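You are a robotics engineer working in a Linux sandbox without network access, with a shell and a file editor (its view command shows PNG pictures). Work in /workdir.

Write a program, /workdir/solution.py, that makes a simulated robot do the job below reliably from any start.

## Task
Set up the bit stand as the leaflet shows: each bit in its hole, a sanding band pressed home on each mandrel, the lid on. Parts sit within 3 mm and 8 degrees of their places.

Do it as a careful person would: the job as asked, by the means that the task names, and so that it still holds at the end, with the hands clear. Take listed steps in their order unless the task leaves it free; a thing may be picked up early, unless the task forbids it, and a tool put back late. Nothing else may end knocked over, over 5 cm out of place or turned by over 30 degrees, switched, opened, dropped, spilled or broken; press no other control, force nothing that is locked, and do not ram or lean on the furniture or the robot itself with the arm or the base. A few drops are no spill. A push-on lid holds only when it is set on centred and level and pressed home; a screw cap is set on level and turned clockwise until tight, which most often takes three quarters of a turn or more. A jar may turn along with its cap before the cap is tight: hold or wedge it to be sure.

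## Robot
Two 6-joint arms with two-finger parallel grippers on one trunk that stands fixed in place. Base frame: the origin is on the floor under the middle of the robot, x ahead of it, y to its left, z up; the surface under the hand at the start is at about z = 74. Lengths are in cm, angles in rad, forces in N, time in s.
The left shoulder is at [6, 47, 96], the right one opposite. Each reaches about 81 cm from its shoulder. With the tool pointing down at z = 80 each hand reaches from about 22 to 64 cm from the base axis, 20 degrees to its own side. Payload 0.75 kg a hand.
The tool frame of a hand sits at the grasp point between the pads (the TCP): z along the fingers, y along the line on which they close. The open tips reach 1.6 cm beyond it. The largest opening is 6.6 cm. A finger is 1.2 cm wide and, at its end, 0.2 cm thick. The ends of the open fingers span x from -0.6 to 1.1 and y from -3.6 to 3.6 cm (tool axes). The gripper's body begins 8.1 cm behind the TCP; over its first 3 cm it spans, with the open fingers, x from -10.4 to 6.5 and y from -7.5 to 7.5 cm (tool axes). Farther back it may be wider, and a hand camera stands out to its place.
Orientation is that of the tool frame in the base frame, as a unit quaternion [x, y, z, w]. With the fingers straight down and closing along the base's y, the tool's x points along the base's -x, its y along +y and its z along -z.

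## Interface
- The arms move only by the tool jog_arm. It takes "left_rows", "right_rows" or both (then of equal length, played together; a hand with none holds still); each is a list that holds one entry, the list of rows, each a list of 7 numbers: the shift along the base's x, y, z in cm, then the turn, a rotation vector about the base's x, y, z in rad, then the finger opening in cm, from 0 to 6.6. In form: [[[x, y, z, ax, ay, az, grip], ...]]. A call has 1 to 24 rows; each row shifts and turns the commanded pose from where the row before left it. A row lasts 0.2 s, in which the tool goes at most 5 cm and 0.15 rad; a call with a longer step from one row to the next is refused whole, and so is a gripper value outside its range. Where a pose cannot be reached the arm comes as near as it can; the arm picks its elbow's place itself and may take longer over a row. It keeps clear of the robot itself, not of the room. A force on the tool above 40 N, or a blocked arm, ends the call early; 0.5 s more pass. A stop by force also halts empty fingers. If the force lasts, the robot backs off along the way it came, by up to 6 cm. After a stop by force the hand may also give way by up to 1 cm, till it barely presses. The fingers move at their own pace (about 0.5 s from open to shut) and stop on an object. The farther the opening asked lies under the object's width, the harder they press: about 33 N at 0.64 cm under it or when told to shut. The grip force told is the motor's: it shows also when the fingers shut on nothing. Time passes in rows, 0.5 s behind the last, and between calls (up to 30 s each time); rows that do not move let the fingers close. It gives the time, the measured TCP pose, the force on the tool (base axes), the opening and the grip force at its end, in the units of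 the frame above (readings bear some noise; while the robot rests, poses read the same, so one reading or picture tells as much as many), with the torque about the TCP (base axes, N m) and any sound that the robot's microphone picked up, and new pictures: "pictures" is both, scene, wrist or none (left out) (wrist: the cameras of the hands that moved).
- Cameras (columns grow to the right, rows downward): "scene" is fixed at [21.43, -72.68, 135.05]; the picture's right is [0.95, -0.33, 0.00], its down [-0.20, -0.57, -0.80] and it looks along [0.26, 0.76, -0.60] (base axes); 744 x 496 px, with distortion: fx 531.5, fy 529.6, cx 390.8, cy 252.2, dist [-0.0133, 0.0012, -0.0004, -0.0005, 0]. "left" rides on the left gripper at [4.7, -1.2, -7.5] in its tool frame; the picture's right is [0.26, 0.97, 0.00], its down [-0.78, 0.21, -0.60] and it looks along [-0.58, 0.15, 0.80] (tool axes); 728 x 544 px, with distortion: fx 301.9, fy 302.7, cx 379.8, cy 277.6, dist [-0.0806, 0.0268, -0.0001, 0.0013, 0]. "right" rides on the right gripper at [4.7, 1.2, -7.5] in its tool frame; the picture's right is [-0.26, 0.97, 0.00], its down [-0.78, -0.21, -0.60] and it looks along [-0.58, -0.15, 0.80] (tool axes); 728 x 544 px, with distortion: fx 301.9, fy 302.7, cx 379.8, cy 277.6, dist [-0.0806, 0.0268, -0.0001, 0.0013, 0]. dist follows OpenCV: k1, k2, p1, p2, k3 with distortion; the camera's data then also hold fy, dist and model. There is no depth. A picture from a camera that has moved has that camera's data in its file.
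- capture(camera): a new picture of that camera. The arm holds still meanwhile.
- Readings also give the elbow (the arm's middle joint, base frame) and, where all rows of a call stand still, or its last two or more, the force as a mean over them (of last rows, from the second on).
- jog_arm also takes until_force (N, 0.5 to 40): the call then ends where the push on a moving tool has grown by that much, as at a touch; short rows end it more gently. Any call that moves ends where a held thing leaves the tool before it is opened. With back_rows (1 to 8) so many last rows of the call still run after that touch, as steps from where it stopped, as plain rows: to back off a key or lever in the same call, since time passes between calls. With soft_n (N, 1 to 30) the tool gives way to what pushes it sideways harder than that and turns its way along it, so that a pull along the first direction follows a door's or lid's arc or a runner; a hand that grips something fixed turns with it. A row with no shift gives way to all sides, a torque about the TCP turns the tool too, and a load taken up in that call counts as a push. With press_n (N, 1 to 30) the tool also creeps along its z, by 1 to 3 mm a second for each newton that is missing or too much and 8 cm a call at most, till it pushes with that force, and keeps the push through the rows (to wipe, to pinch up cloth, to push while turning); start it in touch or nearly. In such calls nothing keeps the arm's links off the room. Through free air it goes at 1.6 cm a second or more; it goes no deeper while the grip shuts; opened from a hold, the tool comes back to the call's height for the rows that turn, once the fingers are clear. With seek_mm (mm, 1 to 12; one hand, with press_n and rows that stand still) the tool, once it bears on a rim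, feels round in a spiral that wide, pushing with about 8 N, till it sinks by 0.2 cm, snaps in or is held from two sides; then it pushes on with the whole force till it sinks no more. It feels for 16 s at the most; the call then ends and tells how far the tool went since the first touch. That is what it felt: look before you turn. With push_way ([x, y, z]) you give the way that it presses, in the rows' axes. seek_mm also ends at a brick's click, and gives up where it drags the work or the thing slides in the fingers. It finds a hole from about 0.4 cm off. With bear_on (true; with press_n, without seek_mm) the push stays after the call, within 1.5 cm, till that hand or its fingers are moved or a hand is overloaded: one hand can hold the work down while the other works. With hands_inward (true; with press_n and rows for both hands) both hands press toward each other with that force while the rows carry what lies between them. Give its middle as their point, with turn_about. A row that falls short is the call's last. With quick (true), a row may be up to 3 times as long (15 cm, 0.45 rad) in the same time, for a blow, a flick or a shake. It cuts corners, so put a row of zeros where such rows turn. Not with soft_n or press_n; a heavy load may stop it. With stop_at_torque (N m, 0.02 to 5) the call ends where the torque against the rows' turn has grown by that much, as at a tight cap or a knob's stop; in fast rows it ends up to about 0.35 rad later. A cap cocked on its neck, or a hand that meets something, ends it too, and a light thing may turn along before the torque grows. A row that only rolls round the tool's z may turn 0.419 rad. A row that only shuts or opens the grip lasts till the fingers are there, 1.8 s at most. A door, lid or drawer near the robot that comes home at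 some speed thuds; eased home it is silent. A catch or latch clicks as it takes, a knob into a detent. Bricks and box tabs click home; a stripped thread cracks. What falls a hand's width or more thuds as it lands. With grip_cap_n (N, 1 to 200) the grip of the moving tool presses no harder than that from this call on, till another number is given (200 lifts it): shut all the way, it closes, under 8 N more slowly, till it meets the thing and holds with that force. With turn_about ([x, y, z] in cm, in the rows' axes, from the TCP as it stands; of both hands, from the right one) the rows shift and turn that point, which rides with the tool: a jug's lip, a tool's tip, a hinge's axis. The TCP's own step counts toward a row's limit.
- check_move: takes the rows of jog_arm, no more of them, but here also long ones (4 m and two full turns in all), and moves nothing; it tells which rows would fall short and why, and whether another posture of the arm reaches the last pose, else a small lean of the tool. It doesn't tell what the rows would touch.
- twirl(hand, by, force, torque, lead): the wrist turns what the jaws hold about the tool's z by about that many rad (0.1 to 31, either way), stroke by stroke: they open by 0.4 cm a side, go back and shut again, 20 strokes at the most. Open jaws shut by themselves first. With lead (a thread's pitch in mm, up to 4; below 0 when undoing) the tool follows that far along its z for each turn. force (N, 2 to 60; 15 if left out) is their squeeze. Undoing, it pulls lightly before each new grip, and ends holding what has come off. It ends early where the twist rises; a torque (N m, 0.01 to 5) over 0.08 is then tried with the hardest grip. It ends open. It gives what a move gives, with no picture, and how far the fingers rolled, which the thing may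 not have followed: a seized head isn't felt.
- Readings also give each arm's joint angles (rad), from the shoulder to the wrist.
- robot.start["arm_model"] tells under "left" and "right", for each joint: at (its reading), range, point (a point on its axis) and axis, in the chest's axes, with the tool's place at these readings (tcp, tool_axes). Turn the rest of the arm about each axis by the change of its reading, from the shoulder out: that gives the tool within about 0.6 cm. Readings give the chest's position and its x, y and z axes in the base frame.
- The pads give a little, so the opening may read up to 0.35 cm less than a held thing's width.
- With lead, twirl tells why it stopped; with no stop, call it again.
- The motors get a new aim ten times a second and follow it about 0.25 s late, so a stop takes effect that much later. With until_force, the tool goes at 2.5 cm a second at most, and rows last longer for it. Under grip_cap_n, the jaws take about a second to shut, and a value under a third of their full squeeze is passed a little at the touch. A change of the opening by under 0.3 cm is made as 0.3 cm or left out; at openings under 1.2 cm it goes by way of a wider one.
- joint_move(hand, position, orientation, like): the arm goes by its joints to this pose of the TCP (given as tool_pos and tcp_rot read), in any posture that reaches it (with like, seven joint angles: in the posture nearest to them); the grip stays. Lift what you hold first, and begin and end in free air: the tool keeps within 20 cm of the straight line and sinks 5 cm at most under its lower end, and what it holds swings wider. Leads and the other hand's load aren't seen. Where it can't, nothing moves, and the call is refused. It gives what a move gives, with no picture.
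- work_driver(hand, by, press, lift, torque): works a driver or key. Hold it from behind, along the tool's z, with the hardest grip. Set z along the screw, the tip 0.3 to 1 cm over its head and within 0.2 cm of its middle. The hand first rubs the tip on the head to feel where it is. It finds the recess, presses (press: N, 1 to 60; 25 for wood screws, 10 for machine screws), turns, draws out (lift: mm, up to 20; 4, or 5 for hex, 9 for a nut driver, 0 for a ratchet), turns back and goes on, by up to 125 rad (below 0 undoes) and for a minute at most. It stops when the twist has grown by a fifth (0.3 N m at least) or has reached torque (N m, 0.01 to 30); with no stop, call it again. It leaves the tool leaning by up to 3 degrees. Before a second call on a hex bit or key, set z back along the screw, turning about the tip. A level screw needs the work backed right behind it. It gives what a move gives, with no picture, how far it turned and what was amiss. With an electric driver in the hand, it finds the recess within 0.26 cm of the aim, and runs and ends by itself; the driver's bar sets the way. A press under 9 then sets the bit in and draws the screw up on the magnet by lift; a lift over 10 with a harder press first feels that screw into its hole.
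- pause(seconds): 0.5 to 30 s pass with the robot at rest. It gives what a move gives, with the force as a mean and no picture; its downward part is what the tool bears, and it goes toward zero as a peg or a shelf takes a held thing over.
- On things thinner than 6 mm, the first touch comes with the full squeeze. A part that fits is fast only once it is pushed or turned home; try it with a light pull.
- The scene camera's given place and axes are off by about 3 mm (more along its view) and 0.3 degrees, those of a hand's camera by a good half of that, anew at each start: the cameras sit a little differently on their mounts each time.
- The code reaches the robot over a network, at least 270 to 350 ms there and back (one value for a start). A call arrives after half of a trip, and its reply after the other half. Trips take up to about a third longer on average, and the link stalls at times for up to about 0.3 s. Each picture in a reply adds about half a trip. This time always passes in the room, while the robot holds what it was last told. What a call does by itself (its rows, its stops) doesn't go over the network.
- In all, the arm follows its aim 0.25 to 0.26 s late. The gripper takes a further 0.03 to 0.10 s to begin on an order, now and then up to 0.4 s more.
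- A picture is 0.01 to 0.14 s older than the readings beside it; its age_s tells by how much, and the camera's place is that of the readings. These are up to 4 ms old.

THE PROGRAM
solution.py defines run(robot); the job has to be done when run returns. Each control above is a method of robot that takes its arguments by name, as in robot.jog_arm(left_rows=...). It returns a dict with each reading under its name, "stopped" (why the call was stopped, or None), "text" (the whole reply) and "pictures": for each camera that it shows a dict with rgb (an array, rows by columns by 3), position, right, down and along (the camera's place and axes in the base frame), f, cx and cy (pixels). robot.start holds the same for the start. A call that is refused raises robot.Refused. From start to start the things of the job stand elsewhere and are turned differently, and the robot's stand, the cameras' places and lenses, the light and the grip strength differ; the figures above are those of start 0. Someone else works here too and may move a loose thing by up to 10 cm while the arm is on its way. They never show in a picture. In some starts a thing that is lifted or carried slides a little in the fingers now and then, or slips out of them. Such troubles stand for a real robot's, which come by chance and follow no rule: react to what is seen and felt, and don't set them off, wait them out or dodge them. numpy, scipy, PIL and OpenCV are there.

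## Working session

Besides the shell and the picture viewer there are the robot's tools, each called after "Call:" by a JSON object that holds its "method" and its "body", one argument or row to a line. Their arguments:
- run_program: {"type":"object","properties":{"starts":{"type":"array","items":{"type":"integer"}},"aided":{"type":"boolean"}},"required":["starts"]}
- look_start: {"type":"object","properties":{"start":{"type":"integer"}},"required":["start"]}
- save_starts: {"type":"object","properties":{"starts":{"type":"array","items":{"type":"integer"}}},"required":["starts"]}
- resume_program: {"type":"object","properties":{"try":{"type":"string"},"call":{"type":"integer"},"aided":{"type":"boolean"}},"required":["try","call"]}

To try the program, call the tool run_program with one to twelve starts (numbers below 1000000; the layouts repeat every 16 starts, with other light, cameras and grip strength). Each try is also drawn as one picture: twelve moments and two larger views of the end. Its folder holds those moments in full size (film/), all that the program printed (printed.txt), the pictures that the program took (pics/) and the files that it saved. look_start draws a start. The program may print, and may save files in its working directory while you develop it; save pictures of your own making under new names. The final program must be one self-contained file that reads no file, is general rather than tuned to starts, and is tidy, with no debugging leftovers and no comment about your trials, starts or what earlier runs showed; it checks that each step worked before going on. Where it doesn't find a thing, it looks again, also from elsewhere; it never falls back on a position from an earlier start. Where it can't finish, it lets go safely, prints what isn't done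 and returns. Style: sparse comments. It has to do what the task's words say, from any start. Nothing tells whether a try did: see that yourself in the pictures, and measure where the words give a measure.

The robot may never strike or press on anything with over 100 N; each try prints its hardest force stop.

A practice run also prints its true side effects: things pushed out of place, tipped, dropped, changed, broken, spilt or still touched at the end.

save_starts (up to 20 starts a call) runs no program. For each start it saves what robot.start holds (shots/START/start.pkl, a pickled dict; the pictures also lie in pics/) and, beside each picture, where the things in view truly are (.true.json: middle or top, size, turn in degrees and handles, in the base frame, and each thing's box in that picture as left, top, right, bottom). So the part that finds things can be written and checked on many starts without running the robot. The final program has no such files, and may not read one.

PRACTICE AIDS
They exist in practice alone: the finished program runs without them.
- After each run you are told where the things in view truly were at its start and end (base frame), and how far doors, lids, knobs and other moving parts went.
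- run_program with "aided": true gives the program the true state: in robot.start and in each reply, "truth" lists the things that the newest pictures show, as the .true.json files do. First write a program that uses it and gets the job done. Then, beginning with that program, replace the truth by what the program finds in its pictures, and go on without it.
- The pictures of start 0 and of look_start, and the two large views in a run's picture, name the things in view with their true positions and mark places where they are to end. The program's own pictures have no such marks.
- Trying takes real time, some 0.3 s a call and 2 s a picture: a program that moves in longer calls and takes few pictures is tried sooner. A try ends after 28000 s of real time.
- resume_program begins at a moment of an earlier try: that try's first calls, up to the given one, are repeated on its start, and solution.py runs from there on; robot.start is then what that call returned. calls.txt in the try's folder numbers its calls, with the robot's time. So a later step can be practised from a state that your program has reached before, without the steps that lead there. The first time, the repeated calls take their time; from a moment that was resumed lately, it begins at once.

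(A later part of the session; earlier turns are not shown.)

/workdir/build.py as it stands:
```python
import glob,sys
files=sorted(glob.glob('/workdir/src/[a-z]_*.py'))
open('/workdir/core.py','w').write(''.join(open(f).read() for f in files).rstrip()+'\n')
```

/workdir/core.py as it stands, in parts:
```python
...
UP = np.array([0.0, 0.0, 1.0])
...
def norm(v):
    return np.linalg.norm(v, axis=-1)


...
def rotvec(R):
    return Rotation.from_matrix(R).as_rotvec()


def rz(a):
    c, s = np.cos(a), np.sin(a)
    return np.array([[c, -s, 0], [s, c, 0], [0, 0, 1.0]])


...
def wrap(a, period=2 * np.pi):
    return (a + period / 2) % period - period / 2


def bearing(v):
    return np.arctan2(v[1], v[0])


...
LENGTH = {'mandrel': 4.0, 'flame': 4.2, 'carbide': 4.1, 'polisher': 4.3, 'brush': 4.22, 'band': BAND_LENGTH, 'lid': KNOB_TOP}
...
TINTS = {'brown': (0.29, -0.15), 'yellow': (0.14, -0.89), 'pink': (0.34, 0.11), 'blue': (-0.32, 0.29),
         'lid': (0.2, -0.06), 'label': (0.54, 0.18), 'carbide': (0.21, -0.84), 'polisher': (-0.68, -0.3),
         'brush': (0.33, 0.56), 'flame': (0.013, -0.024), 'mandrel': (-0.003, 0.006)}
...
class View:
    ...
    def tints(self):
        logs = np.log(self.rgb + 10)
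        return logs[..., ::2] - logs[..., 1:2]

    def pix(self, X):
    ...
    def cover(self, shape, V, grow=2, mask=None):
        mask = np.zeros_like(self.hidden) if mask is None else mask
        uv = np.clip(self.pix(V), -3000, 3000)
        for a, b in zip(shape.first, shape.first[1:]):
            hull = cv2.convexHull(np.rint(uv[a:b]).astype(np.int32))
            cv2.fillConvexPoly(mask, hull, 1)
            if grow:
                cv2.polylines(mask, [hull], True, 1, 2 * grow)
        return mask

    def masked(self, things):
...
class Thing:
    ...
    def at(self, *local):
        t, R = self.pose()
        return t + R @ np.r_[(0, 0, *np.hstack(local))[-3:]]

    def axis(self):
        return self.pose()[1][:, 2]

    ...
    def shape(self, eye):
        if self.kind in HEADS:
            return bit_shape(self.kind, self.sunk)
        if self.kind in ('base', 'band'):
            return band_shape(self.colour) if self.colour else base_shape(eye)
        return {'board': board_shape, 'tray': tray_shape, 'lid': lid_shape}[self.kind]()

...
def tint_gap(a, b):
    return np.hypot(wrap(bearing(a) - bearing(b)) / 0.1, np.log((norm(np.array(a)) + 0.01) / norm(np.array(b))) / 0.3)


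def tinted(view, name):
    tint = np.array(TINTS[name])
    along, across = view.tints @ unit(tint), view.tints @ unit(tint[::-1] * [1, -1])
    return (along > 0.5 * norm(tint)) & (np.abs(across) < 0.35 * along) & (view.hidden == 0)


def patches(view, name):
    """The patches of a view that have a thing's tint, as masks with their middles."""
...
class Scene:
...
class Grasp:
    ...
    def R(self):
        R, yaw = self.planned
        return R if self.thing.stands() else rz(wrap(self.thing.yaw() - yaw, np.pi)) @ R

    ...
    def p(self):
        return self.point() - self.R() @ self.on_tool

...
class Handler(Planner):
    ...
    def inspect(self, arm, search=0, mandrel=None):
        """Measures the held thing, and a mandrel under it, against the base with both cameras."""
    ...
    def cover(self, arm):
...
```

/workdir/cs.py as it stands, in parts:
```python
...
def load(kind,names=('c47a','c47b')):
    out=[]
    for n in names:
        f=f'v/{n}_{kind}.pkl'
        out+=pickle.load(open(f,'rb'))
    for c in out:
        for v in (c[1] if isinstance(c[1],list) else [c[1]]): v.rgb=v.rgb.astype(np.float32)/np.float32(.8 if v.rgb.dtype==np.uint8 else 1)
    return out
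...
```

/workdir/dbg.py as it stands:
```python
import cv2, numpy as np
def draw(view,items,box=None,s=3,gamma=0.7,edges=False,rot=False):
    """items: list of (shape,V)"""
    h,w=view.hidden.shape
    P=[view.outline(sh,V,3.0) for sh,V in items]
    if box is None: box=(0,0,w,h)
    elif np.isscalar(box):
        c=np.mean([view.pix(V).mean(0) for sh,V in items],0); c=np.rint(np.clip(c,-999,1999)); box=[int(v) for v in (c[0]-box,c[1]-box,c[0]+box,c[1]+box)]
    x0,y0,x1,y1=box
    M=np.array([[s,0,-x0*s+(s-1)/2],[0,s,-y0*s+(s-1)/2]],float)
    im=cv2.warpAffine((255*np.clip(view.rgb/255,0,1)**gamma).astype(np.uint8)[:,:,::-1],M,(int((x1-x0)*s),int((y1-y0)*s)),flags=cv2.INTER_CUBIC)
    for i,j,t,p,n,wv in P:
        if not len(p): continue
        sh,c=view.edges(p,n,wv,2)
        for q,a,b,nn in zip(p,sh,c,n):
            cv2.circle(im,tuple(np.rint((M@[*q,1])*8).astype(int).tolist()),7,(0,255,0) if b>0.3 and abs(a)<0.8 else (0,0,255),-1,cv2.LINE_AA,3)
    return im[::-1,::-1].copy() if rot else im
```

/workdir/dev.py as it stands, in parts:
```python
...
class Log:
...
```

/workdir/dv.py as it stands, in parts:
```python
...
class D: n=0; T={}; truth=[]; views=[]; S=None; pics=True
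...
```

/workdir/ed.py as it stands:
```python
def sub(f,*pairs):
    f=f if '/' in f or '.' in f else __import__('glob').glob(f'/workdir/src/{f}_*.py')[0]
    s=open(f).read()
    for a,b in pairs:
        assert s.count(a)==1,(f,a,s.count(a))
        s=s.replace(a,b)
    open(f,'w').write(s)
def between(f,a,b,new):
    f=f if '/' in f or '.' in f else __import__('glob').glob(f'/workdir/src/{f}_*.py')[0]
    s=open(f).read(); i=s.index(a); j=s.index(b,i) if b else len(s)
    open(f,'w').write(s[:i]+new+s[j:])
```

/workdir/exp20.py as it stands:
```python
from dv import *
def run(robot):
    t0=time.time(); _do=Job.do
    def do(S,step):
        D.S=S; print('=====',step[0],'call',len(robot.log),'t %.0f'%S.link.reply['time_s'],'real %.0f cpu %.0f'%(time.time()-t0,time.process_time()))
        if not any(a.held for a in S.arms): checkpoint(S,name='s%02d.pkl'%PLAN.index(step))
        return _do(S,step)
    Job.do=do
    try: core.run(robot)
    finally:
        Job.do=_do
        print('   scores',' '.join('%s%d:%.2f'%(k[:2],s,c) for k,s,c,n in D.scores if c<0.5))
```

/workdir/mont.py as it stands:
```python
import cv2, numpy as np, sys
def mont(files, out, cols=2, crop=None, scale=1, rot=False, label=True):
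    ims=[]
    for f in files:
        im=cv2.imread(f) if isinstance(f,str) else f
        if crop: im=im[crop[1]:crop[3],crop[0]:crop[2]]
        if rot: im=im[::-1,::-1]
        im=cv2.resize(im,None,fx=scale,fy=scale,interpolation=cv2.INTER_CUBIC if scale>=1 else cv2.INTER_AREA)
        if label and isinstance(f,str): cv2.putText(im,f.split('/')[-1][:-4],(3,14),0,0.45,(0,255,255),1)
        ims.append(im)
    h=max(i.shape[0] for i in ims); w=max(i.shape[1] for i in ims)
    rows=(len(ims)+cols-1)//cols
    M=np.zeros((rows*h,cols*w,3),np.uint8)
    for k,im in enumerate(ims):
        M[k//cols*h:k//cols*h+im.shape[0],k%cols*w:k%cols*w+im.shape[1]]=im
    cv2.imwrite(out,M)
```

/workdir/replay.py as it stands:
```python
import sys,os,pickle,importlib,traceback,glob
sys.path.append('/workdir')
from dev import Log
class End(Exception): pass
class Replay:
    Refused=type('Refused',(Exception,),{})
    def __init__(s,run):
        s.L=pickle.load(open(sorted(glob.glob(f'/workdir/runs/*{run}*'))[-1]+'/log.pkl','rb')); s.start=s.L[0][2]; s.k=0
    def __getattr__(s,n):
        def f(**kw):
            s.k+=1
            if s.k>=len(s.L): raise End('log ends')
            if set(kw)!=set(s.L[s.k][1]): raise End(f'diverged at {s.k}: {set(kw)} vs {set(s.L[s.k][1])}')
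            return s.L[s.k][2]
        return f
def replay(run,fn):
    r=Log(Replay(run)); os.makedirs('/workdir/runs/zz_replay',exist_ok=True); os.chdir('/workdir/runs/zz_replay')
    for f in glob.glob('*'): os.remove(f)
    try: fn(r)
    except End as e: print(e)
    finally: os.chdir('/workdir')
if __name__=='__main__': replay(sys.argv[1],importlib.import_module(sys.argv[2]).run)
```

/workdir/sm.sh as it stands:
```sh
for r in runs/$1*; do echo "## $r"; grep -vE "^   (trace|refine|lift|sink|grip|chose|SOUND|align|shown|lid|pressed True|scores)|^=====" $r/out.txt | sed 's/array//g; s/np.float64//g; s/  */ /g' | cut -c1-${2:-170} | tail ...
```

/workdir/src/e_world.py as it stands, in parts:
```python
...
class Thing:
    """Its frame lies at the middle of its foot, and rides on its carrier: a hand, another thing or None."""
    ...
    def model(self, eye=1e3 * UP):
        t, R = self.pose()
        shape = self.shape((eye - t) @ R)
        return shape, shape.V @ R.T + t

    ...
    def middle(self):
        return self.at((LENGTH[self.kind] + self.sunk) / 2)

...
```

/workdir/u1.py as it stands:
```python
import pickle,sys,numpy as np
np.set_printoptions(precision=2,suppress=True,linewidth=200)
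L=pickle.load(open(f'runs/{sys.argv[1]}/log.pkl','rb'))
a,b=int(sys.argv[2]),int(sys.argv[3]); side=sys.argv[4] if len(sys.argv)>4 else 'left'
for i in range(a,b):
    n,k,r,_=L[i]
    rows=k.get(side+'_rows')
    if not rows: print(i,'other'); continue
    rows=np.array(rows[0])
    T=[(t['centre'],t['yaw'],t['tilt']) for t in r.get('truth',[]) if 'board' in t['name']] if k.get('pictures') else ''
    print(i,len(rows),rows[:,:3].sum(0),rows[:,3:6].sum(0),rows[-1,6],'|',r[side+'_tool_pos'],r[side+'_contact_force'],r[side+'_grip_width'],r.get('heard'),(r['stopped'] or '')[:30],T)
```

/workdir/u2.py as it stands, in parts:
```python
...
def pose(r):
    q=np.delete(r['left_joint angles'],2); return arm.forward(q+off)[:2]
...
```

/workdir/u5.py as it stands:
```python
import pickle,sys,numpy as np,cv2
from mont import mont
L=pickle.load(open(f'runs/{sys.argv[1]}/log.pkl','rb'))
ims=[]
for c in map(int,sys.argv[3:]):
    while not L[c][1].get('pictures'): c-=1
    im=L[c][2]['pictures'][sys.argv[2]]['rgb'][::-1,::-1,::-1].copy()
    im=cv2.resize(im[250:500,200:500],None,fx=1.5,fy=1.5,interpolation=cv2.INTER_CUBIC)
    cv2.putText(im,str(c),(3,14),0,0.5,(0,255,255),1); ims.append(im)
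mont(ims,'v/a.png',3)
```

View /workdir/v/a.png

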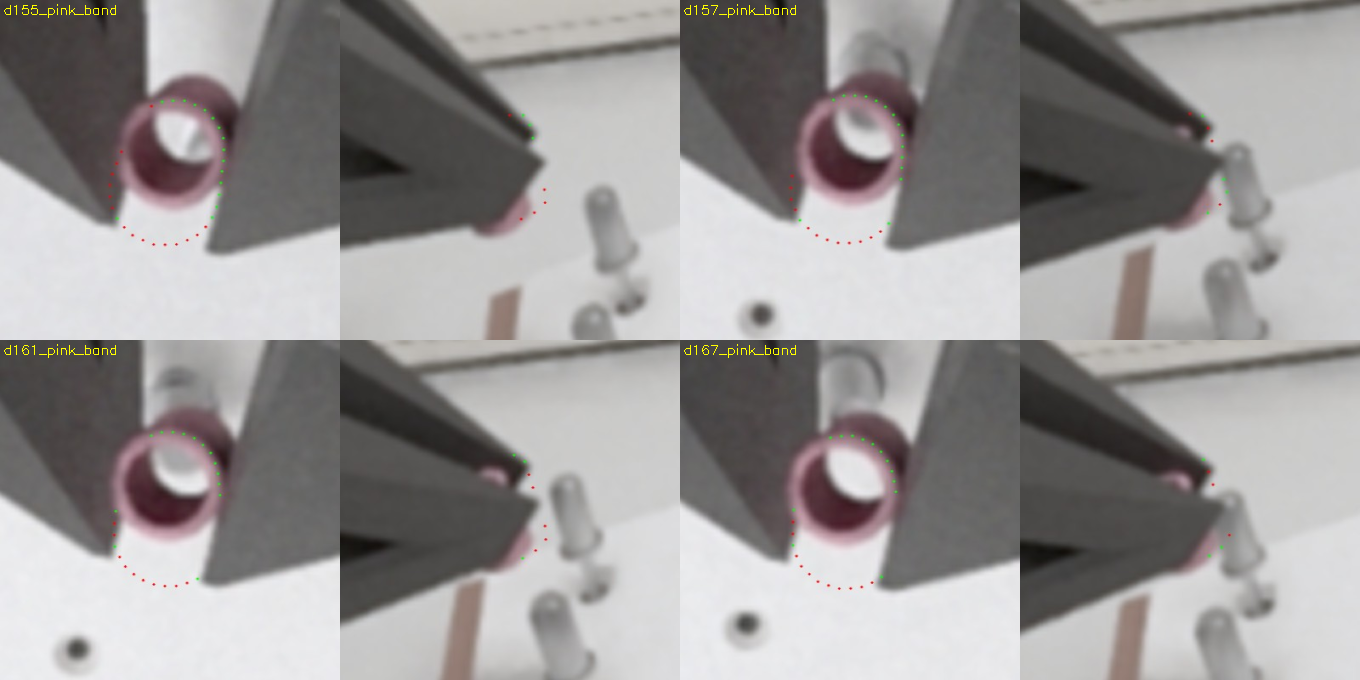

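```bash
cd /workdir; grep -B8 -A3 "no place to look" runs/052_start27/out.txt | sed 's/array//g; s/  */ /g' | cut -c1-170; for s in 16 28 29; do grep -B3 "band is not where" runs/052_start$s/out.txt | sed 's/array//g; s/  */ /g' | cut -c1-170; done;  grep -B9 "no good hold of the brush" runs/052_start28/out.txt | sed 's/array//g; s/  */ /g' | cut -c1-170; grep -B6 -A14 "turned in the fing" runs/052_start31/out.txt | sed 's/array//g; s/  */ /g' | cut -c1-170; cat v/h1.txt v/h2.txt; free -m
```

```text
 trace brown band 1.00 -0.10 axis [-0.96 0.29 0. ] mid [44.8 0.09 74.41] None [([44.5, -0.5, 74.4], 90, -107.0)] #46
 sink False [ 0.95 -1.7 11.02] push 5.2 calls 7
 trace brown band 0.99 0.09 axis [-0.96 0.29 0. ] mid [44.62 0.09 74.41] None [([44.5, -0.5, 74.4], 90, -107.0)] #47
 lift 1.9 [ 0.15 0.31 19.18]
 sink False [0.82 0.87 9.7 ] push 7.4 calls 11
 trace brown band 1.00 0.09 axis [-0.96 0.29 0. ] mid [44.63 0.1 74.41] None [([44.5, -0.5, 74.4], 90, -107.0)] #48
 grip 0 {'grip_cap_n': 24} 0.72 25.7
 lift 2.2 [ 1.01 -0.16 21.83]
Trying again: the right hand finds no place to look from.
 lift 4.0 [ 1.6 -0.87 39.78]
===== brown call 523 t 912 real 373 cpu 16
 refine mandrel 0.76 axis [ 0.02 -0.04 1. ] t [-5.12 1.69 0.99] #49
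--
 trace yellow band 1.00 -0.19 axis [-0.96 0.28 0. ] mid [44.71 -0.13 74.41] None [([44.3, -0.7, 74.4], 90, 74.0)] #74
 sink False [ 0.81 -1.24 11.49] push 4.9 calls 7
 trace yellow band 1.00 0.11 axis [-0.96 0.27 0. ] mid [44.38 -0.1 74.41] None [([44.3, -0.7, 74.4], 90, 74.0)] #75
 lift 1.9 [ 0.49 -0.18 19. ]
 sink False [ 0.41 -1.55 10.08] push 7.1 calls 13
 trace yellow band 0.99 0.10 axis [-0.96 0.28 0. ] mid [44.37 -0.1 74.41] None [([44.3, -0.7, 74.4], 90, 74.0)] #76
 grip 0 {'grip_cap_n': 24} 0.72 25.7
 lift 2.2 [ 1.88 1.7 20.62]
Trying again: the right hand finds no place to look from.
 lift 4.0 [ 1.12 -0.95 41.6 ]
===== yellow call 728 t 1222 real 508 cpu 23
 refine mandrel 0.78 axis [ 0.03 -0.03 1. ] t [-1.72 1.68 1. ] #77
 chose brown band right direct tilt 0.90 open 1.9 at [47.12 -9.66 74.41] call 477
 trace brown band 0.24 0.11 axis [0. 0. 1.] mid [42.97 -1.28 74.63] None [([43.1, -1.2, 74.4], 90, 23.0)] #34
 trace brown band 0.89 0.05 axis [-0.36 0.93 0. ] mid [43.01 -1.07 74.41] None [([43.1, -1.2, 74.4], 90, 23.0)] #35
Trying again: the brown band is not where it was.
 trace pink band 0.31 -0.31 axis [0. 0. 1.] mid [ 36.81 -32.76 74.63] None [([36.2, -33.3, 74.4], 90, 166.0)] #149
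 trace pink band 0.98 -0.05 axis [0.2 0.98 0. ] mid [ 37.07 -32.69 74.41] None [([36.2, -33.3, 74.4], 90, 166.0)] #150
 chose pink band right direct tilt 0.72 open 1.9 at [ 36.94 -33.31 74.41] call 1420
Trying again: the pink band is not where it was.
--
 trace pink band 0.35 -0.01 axis [0. 0. 1.] mid [41.14 -3.58 74.63] None [([40.8, -4.3, 74.4], 90, 176.0)] #173
 trace pink band 1.00 0.15 axis [0.06 1. 0. ] mid [41.28 -3.49 74.41] None [([40.8, -4.3, 74.4], 90, 176.0)] #174
 chose pink band left direct tilt 0.84 open 1.9 at [41.25 -4.12 74.41] call 1609
Trying again: the pink band is not where it was.
 trace blue band 0.23 -0.02 axis [0. 0. 1.] mid [ 36.82 -36.06 74.63] None [([36.5, -36.0, 74.4], 90, -180.0)] #100
 trace blue band 1.00 0.07 axis [-0.01 1. 0. ] mid [ 36.74 -36.1 74.41] None [([36.5, -36.0, 74.4], 90, -180.0)] #101
 chose blue band right direct tilt 0.78 open 1.9 at [ 36.74 -36.73 74.41] call 925
Trying again: the blue band is not where it was.
 shown polisher True right #229
===== brush call 2161 t 3473 real 2122 cpu 88
 chose brush left direct tilt 0.60 open 2.0 at [50.65 34.62 75. ] call 2161
 refine brush 0.72 axis [-0.03 0.04 1. ] t [ 1.79 -2.03 1. ] #230
 sink True [ 0.83 0.63 -0.56] push -0.9 calls 12
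 sink True [-1.76 -0.18 -0.83] push -0.5 calls 4
 grip 0 {'grip_cap_n': 24} 0.0 0.0
 grip 2.0 {} 2.0 0.0
 lift 3.0 [-0.13 -0.94 29.96]
Trying again: the fingers got no good hold of the brush.
 grip 0 {'grip_cap_n': 24} 0.71 26.1
 lift 2.2 [ 0.57 0.8 21.74]
 refine mandrel 0.77 axis [0.01 0.03 1. ] t [1.72 1.7 1. ] #142
 shown mandrel True right #142
 refine pink band 0.62 axis [0.29 0.05 0.95] t [-0.09 0.08 1.4 ] ('R', ([ 0.9 , -0.07, -0.43]), 'w', 0.71, 'true', []) #143
 refine mandrel 0.66 axis [0.01 0.01 1. ] t [1.71 1.7 1. ] #144
Trying again: the pink band has turned in the fingers.
 lift 4.0 [-0.32 0.49 38.3 ]
===== pink call 1205 t 1940 real 858 cpu 43
 sink False [ 0.65 -1.27 9.75] push 10.5 calls 7
 grip 1.81 {} 1.63 0.0
 lift 3.0 [ 0.75 1.06 29.31]
 trace pink band 0.37 -0.04 axis [0. 0. 1.] mid [32.41 32.07 74.63] None [([33.5, 31.3, 74.4], 90, -7.0)] #145
 trace pink band 0.90 0.48 axis [0.11 0.99 0. ] mid [32.64 31.78 74.41] None [([33.5, 31.3, 74.4], 90, -7.0)] #146
 chose pink band left direct tilt 0.72 open 1.9 at [32.57 31.16 74.41] call 1224
 trace pink band 0.46 0.01 axis [0. 0. 1.] mid [32.64 32.31 74.63] None [([33.5, 31.3, 74.4], 90, -7.0)] #147
 trace pink band 1.00 0.07 axis [0.1 1. 0. ] mid [32.71 31.96 74.41] None [([33.5, 31.3, 74.4], 90, -7.0)] #148
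 trace pink band 1.00 0.07 axis [0.1 1. 0. ] mid [32.71 31.96 74.41] None [([33.5, 31.3, 74.4], 90, -7.0)] #149
 align pink band 1.00 [-0.04 0.45 0.42] #150
 trace pink band 1.00 0.00 axis [0.1 1. 0. ] mid [32.71 31.96 74.41] None [([33.5, 31.3, 74.4], 90, -7.0)] #151
 sink True [ 0.72 -0.37 -1.15] push -0.9 calls 12
               total        used        free      shared  buff/cache   available
Mem:            3984        1756        1171          13        1306        2227
Swap:              0           0           0
```

```bash
cd /workdir; sleep 420; cat v/h1.txt v/h2.txt
```

```text
052_start16 2916 67
052_start17 2006 44
052_start19 2085 43
052_start20 2072 41
052_start26 2374 41
052_start30 3301 67
052_start27 1939 39
052_start28 2428 43
052_start31 1925 41
052_start25 742 9
```

```bash
cd /workdir; cat > u7.py <<'E'
# dump the views in which spot_band failed before a grasp, and the brush miss
import sys,pickle,copy,io,contextlib,os
from replay import *
import dv
from dv import *
D.pics=False
run=sys.argv[1]; cases=[]
_sb=Scene.spot_band
def sb(S,view,colour):
    r=_sb(S,view,colour)
    import inspect
    if inspect.stack()[1].function=='sight_before_grasp':
        v=copy.copy(view); v.arm=None; v.__dict__.pop('tints',None); v.rgb=np.uint8(np.clip(v.rgb*.8+.5,0,255))
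        th=S.loose[colour]
        cases.append((v,Thing('band',*th.pose(),None,colour),r is not None,len(S.link.robot.log)))
    return r
Scene.spot_band=sb
import exp20
with contextlib.redirect_stdout(io.StringIO()):
    r=Log(Replay(run)); os.makedirs('/workdir/runs/zz_'+run,exist_ok=True); os.chdir('/workdir/runs/zz_'+run)
    try: exp20.run(r)
    except End as e: print(e,file=sys.stderr)
print(run,[(c[1].colour,c[2],c[3]) for c in cases])
pickle.dump(cases,open(f'/workdir/v/pre_{run}.pkl','wb'))
os.system('rm -r /workdir/runs/zz_'+run)
E
OMP_NUM_THREADS=1 python u7.py 052_start28 & OMP_NUM_THREADS=1 python u7.py 052_start30; wait; python u1.py 052_start28 2172 2186; python u5.py 052_start28 left 2166 2180 2195 2212 2225 2240
```

```text
052_start28 [('brown', True, 483), ('brown', True, 540), ('brown', True, 720), ('yellow', True, 860), ('yellow', True, 913), ('yellow', True, 1202), ('pink', True, 1374), ('pink', False, 1423), ('pink', True, 1444), ('pink', False, 1613), ('pink', True, 1634), ('blue', True, 1823)]
052_start30 [('brown', True, 440), ('brown', True, 495), ('yellow', True, 624), ('yellow', True, 675), ('yellow', True, 1031), ('pink', True, 1149), ('pink', False, 1356), ('pink', False, 1375), ('pink', True, 1395), ('pink', True, 2509), ('blue', True, 2678)]
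2172 1 [-0.07 -0.02 -0.3 ] [0. 0. 0.] 2.0 | [50.49, 34.16, 81.72] [0.7, -0.1, 2.3] 1.86 None  
2173 1 [-0.07 -0.02 -0.3 ] [0. 0. 0.] 2.0 | [50.4, 34.17, 81.34] [0.4, 0.1, 2.2] 1.86 None  
2174 1 [-0.03 -0.03 -0.3 ] [0. 0. 0.] 2.0 | [50.39, 34.16, 81.06] [0.7, 1.0, 1.6] 1.86 None  
2175 1 [-0.03 -0.02 -0.28] [0. 0. 0.] 2.0 | [50.4, 34.18, 80.77] [1.4, 0.8, 2.1] 1.86 None  
2176 1 [0. 0. 0.] [0. 0. 0.] 2.0 | [50.29, 34.11, 80.7] [0.5, 0.7, 2.2] 1.86 None  [([49.4, 31.8, 75.2], -89.0, 0), ([51.0, -21.8, 74.6], -90.0, 0)]
2177 1 [ 0.04  0.07 -0.25] [0. 0. 0.] 2.0 | [50.26, 34.11, 80.5] [1.3, -0.9, 3.2] 1.86 None  
2178 1 [ 0.04  0.05 -0.25] [0. 0. 0.] 2.0 | [50.2, 34.11, 80.1] [-2.2, 0.9, 2.0] 1.86 None  
2179 1 [ 0.07  0.04 -0.25] [0. 0. 0.] 2.0 | [50.14, 34.1, 79.72] [-1.4, 0.4, 3.6] 1.86 None  
2180 1 [ 0.09  0.01 -0.11] [0. 0. 0.] 2.0 | [50.14, 34.11, 79.58] [-3.2, -0.4, 2.5] 1.86 None  
2181 3 [0. 0. 0.] [0. 0. 0.] 0.0 | [50.23, 34.35, 79.58] [-2.8, -0.1, 1.7] 0.0 None  
2182 3 [0. 0. 0.] [0. 0. 0.] 2.0 | [50.28, 34.3, 79.57] [-1.0, 0.5, 1.1] 2.0 None  
2183 1 [ 0.26 -0.1   0.95] [-0.   -0.02 -0.  ] 2.0 | [50.21, 34.24, 79.61] [1.4, 0.2, -2.3] 2.0 None  
2184 2 [0.05 0.04 0.5 ] [0. 0. 0.] 2.0 | [50.27, 34.26, 79.96] [2.5, -0.3, -4.6] 2.0 None  
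2185 2 [0.02 0.02 0.5 ] [0. 0. 0.] 2.0 | [50.23, 34.25, 80.48] [1.8, -0.5, -4.3] 2.0 None  
```

View /workdir/v/a.png

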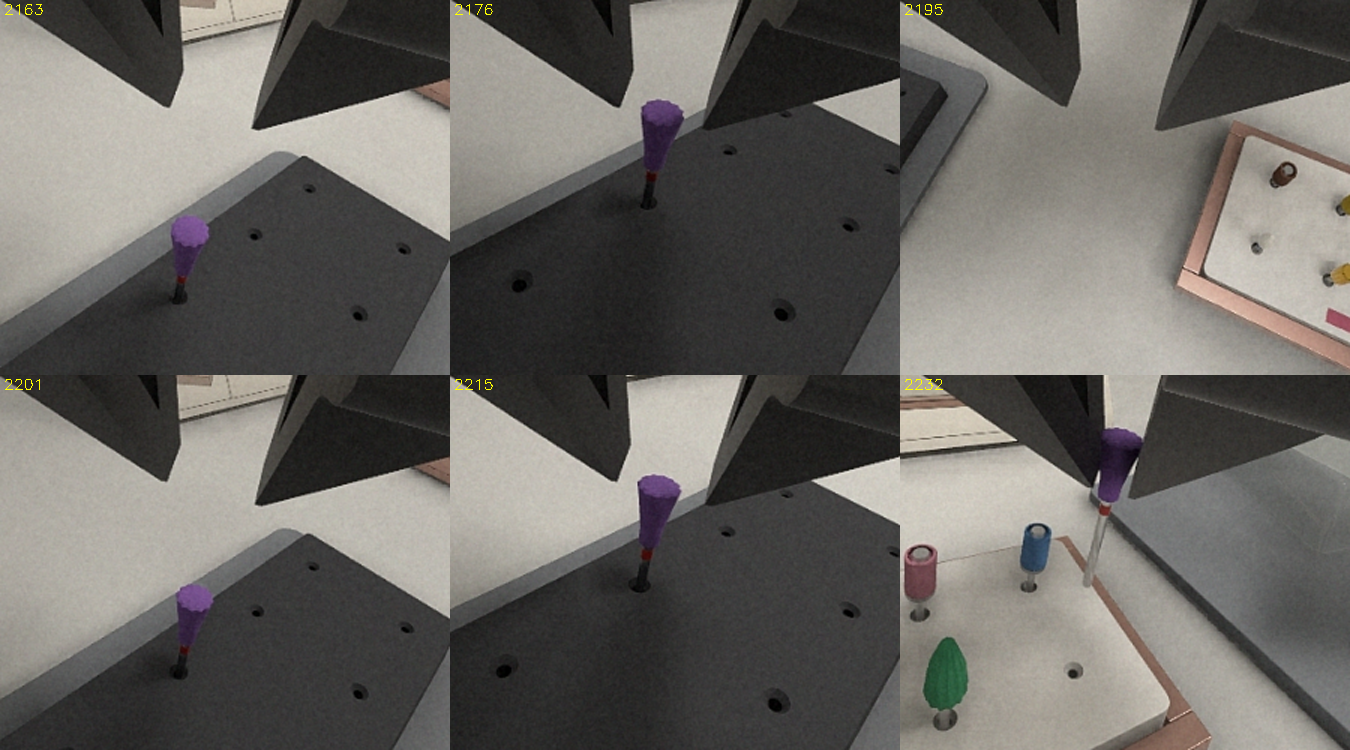

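```bash
cd /workdir; cat > u8.py <<'E'
from dv import *
from mont import mont
D.pics=False
ims=[]
for run in (28,30):
    for v,th,ok,c in pickle.load(open(f'v/pre_052_start{run}.pkl','rb')):
        if th.colour!='pink': continue
        v.rgb=v.rgb.astype(np.float32)/np.float32(.8)
        m=tinted(v,'pink'); inside=v.cover(*th.model(),6)>0
        own=v.tints[inside&(norm(v.tints)>.15)]; core_=np.median(own[norm(own)>=np.median(norm(own))],axis=0)
        print(run,c,ok,core_,{k:round(tint_gap(core_,TINTS[k]),2) for k in ('pink','label')},[(p.sum(),mid.round()) for p,mid in patches(v,'pink')],v.pix(th.middle()))
        a=dbg.draw(v,[th.model(v.o)],40,2.5,rot=True); v.rgb=np.where(m[...,None],np.float32(255),v.rgb*0)
        ims.append(np.vstack([a,dbg.draw(v,[th.model(v.o)],40,2.5,rot=True)]))
mont(ims,'v/a.png',5)
E
python u8.py
```

```text
28 1374 True [0.38 0.12] {'pink': np.float64(0.45), 'label': np.float64(1.11)} [(np.int64(586), array([376., 181.])), (np.int64(62), array([441., 477.]))] [377.39 179.39]
28 1423 False [0.4  0.12] {'pink': np.float64(0.61), 'label': np.float64(0.97)} [] [368.47 106.45]
28 1444 True [0.38 0.13] {'pink': np.float64(0.53), 'label': np.float64(1.06)} [(np.int64(751), array([348., 131.]))] [350.62 132.74]
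28 1613 False [0.45 0.14] {'pink': np.float64(1.04), 'label': np.float64(0.61)} [] [401.44 115.34]
28 1634 True [0.42 0.13] {'pink': np.float64(0.75), 'label': np.float64(0.84)} [(np.int64(797), array([410., 118.]))] [407.83 118.7 ]
30 1149 True [0.38 0.12] {'pink': np.float64(0.49), 'label': np.float64(1.11)} [(np.int64(867), array([362., 110.]))] [359.94 114.37]
30 1356 False [0.45 0.13] {'pink': np.float64(1.05), 'label': np.float64(0.73)} [] [397.63 129.07]
30 1375 False [0.45 0.13] {'pink': np.float64(0.98), 'label': np.float64(0.7)} [] [399.72 128.79]
30 1395 True [0.44 0.13] {'pink': np.float64(0.95), 'label': np.float64(0.71)} [(np.int64(735), array([399., 127.]))] [399.95 128.11]
30 2509 True [0.39 0.13] {'pink': np.float64(0.57), 'label': np.float64(0.99)} [(np.int64(1090), array([377.,  68.]))] [378.64  81.31]
```

View /workdir/v/a.png

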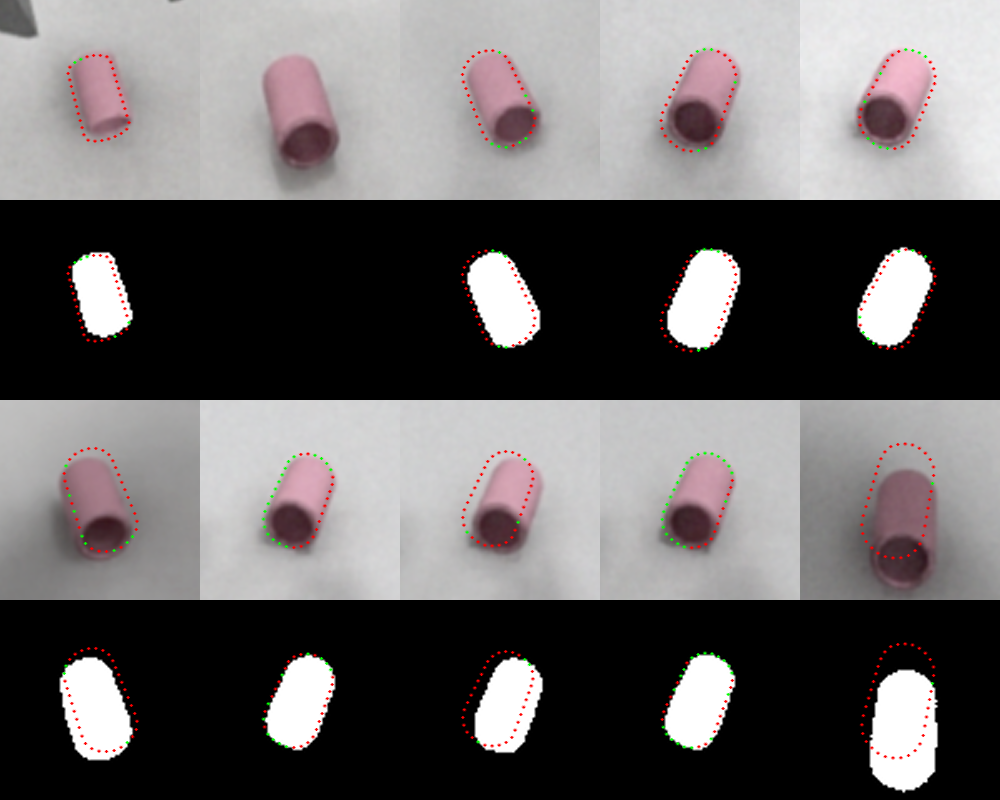

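```bash
cd /workdir; cat > e9.py <<'E'
from ed import *
sub('c',('''        uv = np.clip(self.pix(V), -3000, 3000)
        for a, b in zip(shape.first, shape.first[1:]):
            hull = cv2.convexHull(np.rint(uv[a:b]).astype(np.int32))
            cv2.fillConvexPoly(mask, hull, 1)
            if grow:
                cv2.polylines(mask, [hull], True, 1, 2 * grow)
''','''        uv, ahead = np.clip(self.pix(V), -3000, 3000), (V - self.o) @ self.R[:, 2] > 1
        for a, b in zip(shape.first, shape.first[1:]):
            hull = cv2.convexHull(np.rint(uv[a:b]).astype(np.int32))
            cv2.fillConvexPoly(mask, hull, 1) if ahead[a:b].any() else None
            if grow and ahead[a:b].any():
                cv2.polylines(mask, [hull], True, 1, 2 * grow)
'''))
between('c','''        for a, b in zip(shape.first, shape.first[1:]):
            hull = cv2.convexHull(np.rint''','        return mask\n','''        for a, b in zip(shape.first, shape.first[1:]):
            if ahead[a:b].any():
                hull = cv2.convexHull(np.rint(uv[a:b]).astype(np.int32))
                cv2.fillConvexPoly(mask, hull, 1)
                if grow:
                    cv2.polylines(mask, [hull], True, 1, 2 * grow)
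''')
E
python e9.py; python build.py
cat > u9.py <<'E'
import pickle,glob,sys,time
import core
from core import *
import dbg
from mont import mont
np.set_printoptions(precision=2,suppress=True,linewidth=200)
class FakeArm:
    def __init__(s,c): s.p=c['pose']; s.taken=c['taken']; s.w=c['w']; s.held=Thing(c['kind'],UP,colour=c['colour']); s.held.carrier=s; s.held.t,s.held.R=c['before']
    def pose(s): return s.p
    def width(s): return s.w
def cases(runs,band=True):
    for r in runs:
        for c in pickle.load(open(f'v/hold_052_start{r}.pkl','rb')):
            if bool(c['colour'])!=band: continue
            for v in c['views']: v.rgb=v.rgb.astype(np.float32)/np.float32(.8)
            yield c
def err(c,th):
    name=c['colour'] and c['colour']+' sanding' or {'mandrel':'mandrel','flame':'flame','carbide':'carbide','polisher':'polisher','brush':'brush'}[c['kind']]
    B=[t for t in c['truth'] if 'stand base' in t['name']]; T=[t for t in c['truth'] if name in t['name']]
    if not B or not T: return np.full(4,np.nan)
    mid=th.at(LENGTH[th.kind]/2)-c['base'][0]+[0,0,0]
    a=np.radians(B[0]['yaw'])-bearing(c['base'][1][:,0]); a=wrap(a,np.pi)
    mid=rz(a)@mid+[*B[0]['centre'][:2],74]
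    T=min(T,key=lambda t:norm(np.array(t['centre'])-mid))
    return np.r_[mid-T['centre'],np.degrees(np.arccos(abs(th.axis()[2])))-min(T['tilt'],180-T['tilt'])]
RUNS=[16,17,19,20,26,27,28,30,31]
if __name__=='__main__':
    for c in cases(RUNS):
        a=FakeArm(c); th=a.held; th.t,th.R=c['after']; e=err(c,th); t0,R0=c['taken']
        if c['run'][-2:]=='16' and c['n']>100: continue
        print(c['run'][-2:],c['n'],c['colour'],'%.2f'%c['score'],e,'slide',(th.t+th.R[:,2]*.63-t0-R0[:,2]*.63),'turn',rotvec(th.R@R0.T))
E
python u9.py | awk 'NR%2==1' | cut -c1-130
```

```text
16 34 brown 0.95 [-0.04  0.06 -0.   -0.17] slide [-0.33 -0.01 -0.11] turn [0.01 0.01 0.01]
16 60 yellow 0.71 [ 0.2   0.24 -0.04 17.32] slide [-0.33 -0.03  0.04] turn [-0.    0.36 -0.  ]
16 63 yellow 0.83 [  0.04   0.22  -0.04 -19.05] slide [-0.4  -0.06 -0.16] turn [0.06 0.38 0.04]
16 65 yellow 0.84 [  0.06   0.3   -0.11 -15.24] slide [-0.4  -0.06 -0.16] turn [0.06 0.38 0.04]
16 67 yellow 0.83 [  0.04   0.21  -0.06 -16.02] slide [-0.4  -0.06 -0.16] turn [0.06 0.38 0.04]
16 69 yellow 0.82 [  0.08   0.2   -0.15 -17.15] slide [-0.42 -0.07 -0.13] turn [0.06 0.38 0.04]
16 72 yellow 0.84 [  0.01   0.28  -0.03 -21.23] slide [-0.45 -0.06 -0.15] turn [0.08 0.39 0.05]
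16 74 yellow 0.83 [  0.11   0.24  -0.02 -16.72] slide [-0.44 -0.06 -0.15] turn [0.08 0.39 0.04]
16 76 yellow 0.79 [  0.07   0.25  -0.04 -15.49] slide [-0.44 -0.06 -0.15] turn [0.08 0.39 0.04]
16 78 yellow 0.82 [  0.03   0.25  -0.02 -17.26] slide [-0.44 -0.06 -0.15] turn [0.08 0.39 0.04]
16 80 yellow 0.81 [  0.08   0.27  -0.06 -17.06] slide [-0.44 -0.06 -0.14] turn [0.08 0.39 0.04]
16 82 yellow 0.83 [  0.06   0.25  -0.07 -15.35] slide [-0.44 -0.06 -0.14] turn [0.08 0.39 0.04]
16 85 yellow 0.76 [  0.06   0.24   0.03 -21.59] slide [-0.5  -0.06 -0.14] turn [0.08 0.39 0.04]
16 87 yellow 0.73 [  0.01   0.29   0.03 -18.28] slide [-0.5  -0.06 -0.14] turn [0.08 0.39 0.04]
16 89 yellow 0.76 [ -0.03   0.2   -0.   -17.99] slide [-0.5  -0.06 -0.14] turn [0.09 0.4  0.04]
16 91 yellow 0.76 [  0.07   0.27   0.03 -14.74] slide [-0.5  -0.06 -0.13] turn [0.08 0.39 0.05]
16 93 yellow 0.76 [  0.06   0.28   0.02 -16.48] slide [-0.5  -0.06 -0.12] turn [0.09 0.39 0.05]
16 95 yellow 0.70 [  0.06   0.24  -0.12 -21.94] slide [-0.57 -0.07 -0.04] turn [0.08 0.39 0.04]
16 97 yellow 0.71 [ -0.01   0.2    0.01 -22.51] slide [-0.57 -0.06 -0.1 ] turn [0.08 0.39 0.04]
16 99 yellow 0.74 [  0.01   0.23   0.01 -22.46] slide [-0.58 -0.06 -0.15] turn [0.08 0.39 0.04]
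17 37 brown 0.76 [-0.01 -0.04  0.15 -1.47] slide [ 0.04  0.02 -0.09] turn [-0.    0.02 -0.  ]
17 39 brown 0.86 [ 0.   -0.04  0.03 -0.38] slide [-0.    0.    0.02] turn [-0.01  0.02  0.01]
17 66 yellow 0.89 [-0.06  0.04 -0.02 -0.29] slide [-0.21 -0.   -0.06] turn [-0.01  0.02 -0.01]
17 68 yellow 0.99 [-0.06  0.01 -0.01  0.06] slide [-0.2   0.   -0.08] turn [-0.02  0.02  0.  ]
17 85 pink 0.98 [-0.07  0.02 -0.02 -0.68] slide [-0.2  -0.   -0.04] turn [-0.  0.  0.]
17 110 blue 0.96 [-0.08 -0.01 -0.01 -0.89] slide [ 0.03  0.01 -0.1 ] turn [-0.01  0.03 -0.03]
17 130 blue 0.94 [-0.07  0.01  0.08 -0.91] slide [-0.01 -0.01 -0.04] turn [ 0.    0.03 -0.02]
19 37 brown 0.86 [ 0.08  0.08 -0.06  0.44] slide [-0.03 -0.01 -0.03] turn [-0.01 -0.01 -0.01]
19 58 brown 0.98 [-0.    0.03 -0.05  0.88] slide [-0.03 -0.02  0.02] turn [0.03 0.03 0.03]
19 75 yellow 1.00 [0.11 0.05 0.02 0.86] slide [-0.32 -0.    0.07] turn [ 0.01 -0.02 -0.  ]
19 93 pink 1.00 [ 0.1  -0.02  0.03 -0.59] slide [-0.27  0.    0.16] turn [-0.  0. -0.]
19 120 blue 0.88 [ 0.13  0.05 -0.12  2.56] slide [-0.29 -0.01 -0.03] turn [-0.02 -0.04 -0.03]
19 122 blue 0.96 [ 0.03 -0.02 -0.05 -0.14] slide [-0.22 -0.   -0.14] turn [-0.01 -0.01 -0.02]
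19 153 blue 0.93 [ 0.04 -0.09 -0.08 -0.16] slide [-0.16 -0.   -0.17] turn [-0.01 -0.   -0.01]
20 38 brown 0.77 [0.05 0.   0.04 0.38] slide [-0.12 -0.01 -0.14] turn [ 0.01 -0.02  0.02]
20 62 brown 0.87 [-0.07 -0.02  0.09 -0.87] slide [-0.   -0.02 -0.13] turn [-0.01  0.02 -0.  ]
20 82 yellow 0.95 [-0.07 -0.13  0.06 -1.36] slide [-0.16  0.01  0.09] turn [ 0.    0.03 -0.  ]
20 101 pink 0.90 [-0.04 -0.03  0.05 -0.17] slide [-0.06 -0.    0.03] turn [ 0.01  0.03 -0.01]
20 123 pink 0.91 [-0.11  0.03  0.02  3.97] slide [ 0.16 -0.   -0.43] turn [-0.01 -0.14  0.01]
20 125 pink 0.92 [-0.13 -0.01  0.01  0.46] slide [ 0.16 -0.01 -0.43] turn [ 0.   -0.16  0.02]
20 144 blue 0.95 [-0.09 -0.01  0.03 -0.37] slide [-0.05  0.01  0.  ] turn [-0.02  0.04 -0.02]
20 146 blue 0.92 [-0.09 -0.01  0.01  1.44] slide [-0.06  0.01  0.02] turn [-0.04  0.03 -0.02]
26 28 brown 0.99 [ 0.01 -0.04 -0.03 -0.04] slide [-0.23 -0.    0.38] turn [-0.    0.02 -0.01]
26 55 brown 0.96 [-0.03 -0.03 -0.02 -0.27] slide [-0.26  0.   -0.05] turn [0.02 0.02 0.02]
26 57 brown 0.96 [-0.01  0.   -0.01 -0.1 ] slide [-0.26  0.   -0.04] turn [0.02 0.02 0.03]
26 59 brown 1.00 [ 0.03 -0.04  0.05  1.14] slide [-0.26  0.   -0.05] turn [0.02 0.02 0.03]
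26 62 brown 0.93 [-0.02  0.02 -0.04 -1.62] slide [-0.27  0.01 -0.04] turn [0.02 0.01 0.03]
26 79 yellow 1.00 [-0.04  0.05  0.1  -0.08] slide [-0.15  0.01  0.24] turn [-0.02  0.01 -0.01]
26 105 pink 0.89 [ 0.01 -0.02  0.11 -1.36] slide [-0.13  0.01  0.12] turn [0.01 0.02 0.  ]
26 122 blue 0.93 [-0.05  0.04  0.05 -0.71] slide [-0.13  0.01  0.09] turn [-0.01  0.01 -0.01]
27 39 brown 0.90 [ 0.02  0.03 -0.05  0.66] slide [-0.23  0.01 -0.08] turn [0.01 0.01 0.01]
27 65 yellow 0.97 [0.05 0.02 0.05 0.92] slide [-0.21  0.    0.07] turn [ 0.02 -0.    0.02]
27 67 yellow 0.97 [ 0.01  0.02 -0.03 -0.15] slide [-0.21  0.01  0.08] turn [ 0.03 -0.01  0.02]
27 88 yellow 0.99 [ 0.05  0.06  0.01 -0.91] slide [-0.26  0.01 -0.19] turn [0.01 0.04 0.03]
27 117 pink 0.89 [ 0.03 -0.01  0.04  0.62] slide [-0.03  0.01  0.04] turn [0.02 0.   0.02]
27 137 blue 0.92 [-0.04 -0.06  0.05  0.07] slide [-0.1   0.01  0.01] turn [ 0.01 -0.    0.  ]
28 37 brown 0.90 [-0.04 -0.09  0.01 -0.45] slide [-0.01 -0.    0.05] turn [ 0.01 -0.01  0.  ]
28 58 brown 0.96 [-0.05 -0.07  0.02  0.8 ] slide [-0.04 -0.    0.08] turn [-0.01 -0.   -0.01]
28 84 yellow 0.96 [ 0.01 -0.03  0.03  0.4 ] slide [-0.2  -0.01  0.21] turn [ 0.02 -0.01  0.01]
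28 110 yellow 0.99 [-0.01 -0.04  0.04 -0.07] slide [-0.25 -0.    0.01] turn [-0. -0. -0.]
28 137 pink 0.88 [-0.07 -0.08  0.05  0.77] slide [-0.09  0.01  0.02] turn [ 0.01 -0.    0.02]
28 159 pink 0.93 [-0.06 -0.02  0.02  0.98] slide [-0.14 -0.01  0.15] turn [-0.01 -0.03 -0.  ]
28 161 pink 0.93 [-0.02 -0.06 -0.04  0.32] slide [-0.14 -0.01  0.14] turn [-0.02 -0.02  0.  ]
28 179 blue 0.97 [-0.04 -0.1  -0.02 -0.54] slide [-0.04  0.01  0.07] turn [-0.  0. -0.]
30 38 brown 0.90 [ 0.03 -0.09  0.05 -0.86] slide [ 0.03  0.01 -0.03] turn [-0.02  0.03  0.  ]
30 63 yellow 0.95 [ 0.11 -0.03  0.01 -0.51] slide [-0.1   0.   -0.05] turn [ 0.01 -0.01  0.02]
30 65 yellow 0.94 [ 0.09 -0.13 -0.01 -0.59] slide [-0.1   0.   -0.05] turn [ 0.02 -0.    0.02]
30 91 yellow 0.95 [ 0.03 -0.11  0.02 -0.06] slide [-0.  0.  0.] turn [ 0.01 -0.01  0.01]
30 108 pink 0.94 [ 0.01 -0.1   0.   -0.26] slide [-0.24  0.01  0.05] turn [ 0.01 -0.01  0.01]
30 132 pink 0.53 [-0.05 -0.27  0.1  -4.24] slide [-0.21  0.04 -0.01] turn [-0.08 -0.07 -0.07]
30 134 pink 0.57 [  0.    -0.26   0.14 -11.17] slide [-0.21  0.01  0.05] turn [-0.12 -0.12 -0.11]
30 136 pink 0.57 [ -0.03  -0.32   0.14 -11.32] slide [-0.19  0.   -0.01] turn [-0.14 -0.1  -0.12]
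30 139 pink 0.61 [ -0.09  -0.27   0.1  -10.48] slide [-0.23 -0.    0.02] turn [-0.15 -0.1  -0.12]
30 141 pink 0.64 [ -0.08  -0.23   0.13 -12.66] slide [-0.22 -0.01 -0.01] turn [-0.15 -0.08 -0.13]
30 143 pink 0.64 [ -0.04  -0.28   0.12 -11.88] slide [-0.22 -0.01 -0.01] turn [-0.15 -0.08 -0.13]
30 146 pink 0.60 [ -0.05  -0.29   0.17 -13.14] slide [-0.22 -0.01 -0.03] turn [-0.15 -0.1  -0.12]
30 148 pink 0.58 [ -0.07  -0.28   0.18 -12.25] slide [-0.2  -0.02 -0.06] turn [-0.15 -0.09 -0.11]
30 151 pink 0.53 [ 0.04 -0.28  0.1  -9.6 ] slide [-0.23 -0.01  0.04] turn [-0.15 -0.15 -0.11]
30 153 pink 0.55 [ -0.05  -0.26   0.22 -11.67] slide [-0.13  0.03 -0.02] turn [-0.05 -0.27 -0.05]
30 155 pink 0.58 [ 0.01 -0.22  0.08 -8.77] slide [-0.34 -0.02  0.01] turn [ 0.   -0.38 -0.  ]
30 157 pink 0.54 [  0.06  -0.25   0.09 -21.41] slide [-0.32 -0.03  0.01] turn [ 0.   -0.42 -0.02]
30 169 pink 0.91 [-0.01 -0.04  0.05  1.52] slide [-0.27 -0.01 -0.06] turn [-0.01 -0.   -0.02]
30 186 blue 0.96 [-0.04  0.03  0.08 -1.11] slide [-0.01  0.   -0.11] turn [-0.    0.01 -0.  ]
31 36 brown 0.88 [ 0.11  0.03  0.1  -0.62] slide [ 0.   -0.01 -0.01] turn [ 0.01 -0.01  0.01]
31 62 yellow 0.92 [-0.   -0.03  0.03  1.11] slide [-0.14 -0.   -0.12] turn [-0.01 -0.   -0.01]
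31 82 yellow 0.91 [0.02 0.04 0.02 0.27] slide [-0.13 -0.   -0.03] turn [ 0.   -0.01  0.  ]
31 84 yellow 0.92 [-0.    0.03  0.05  0.34] slide [-0.14 -0.   -0.01] turn [ 0.01 -0.01  0.  ]
31 100 pink 0.88 [-0.07 -0.03  0.02 -0.52] slide [-0.09  0.01  0.14] turn [0.02 0.   0.01]
31 120 pink 0.62 [ 0.34 -0.08  0.33 15.34] slide [-0.06  0.03 -0.24] turn [-0.05 -0.26 -0.08]
31 132 pink 0.96 [ 0.02 -0.    0.02  0.41] slide [-0.11  0.   -0.14] turn [ 0.02 -0.01 -0.  ]
31 150 blue 0.99 [-0.05 -0.02 -0.01  0.38] slide [-0.13  0.01  0.06] turn [-0.01  0.   -0.02]
```

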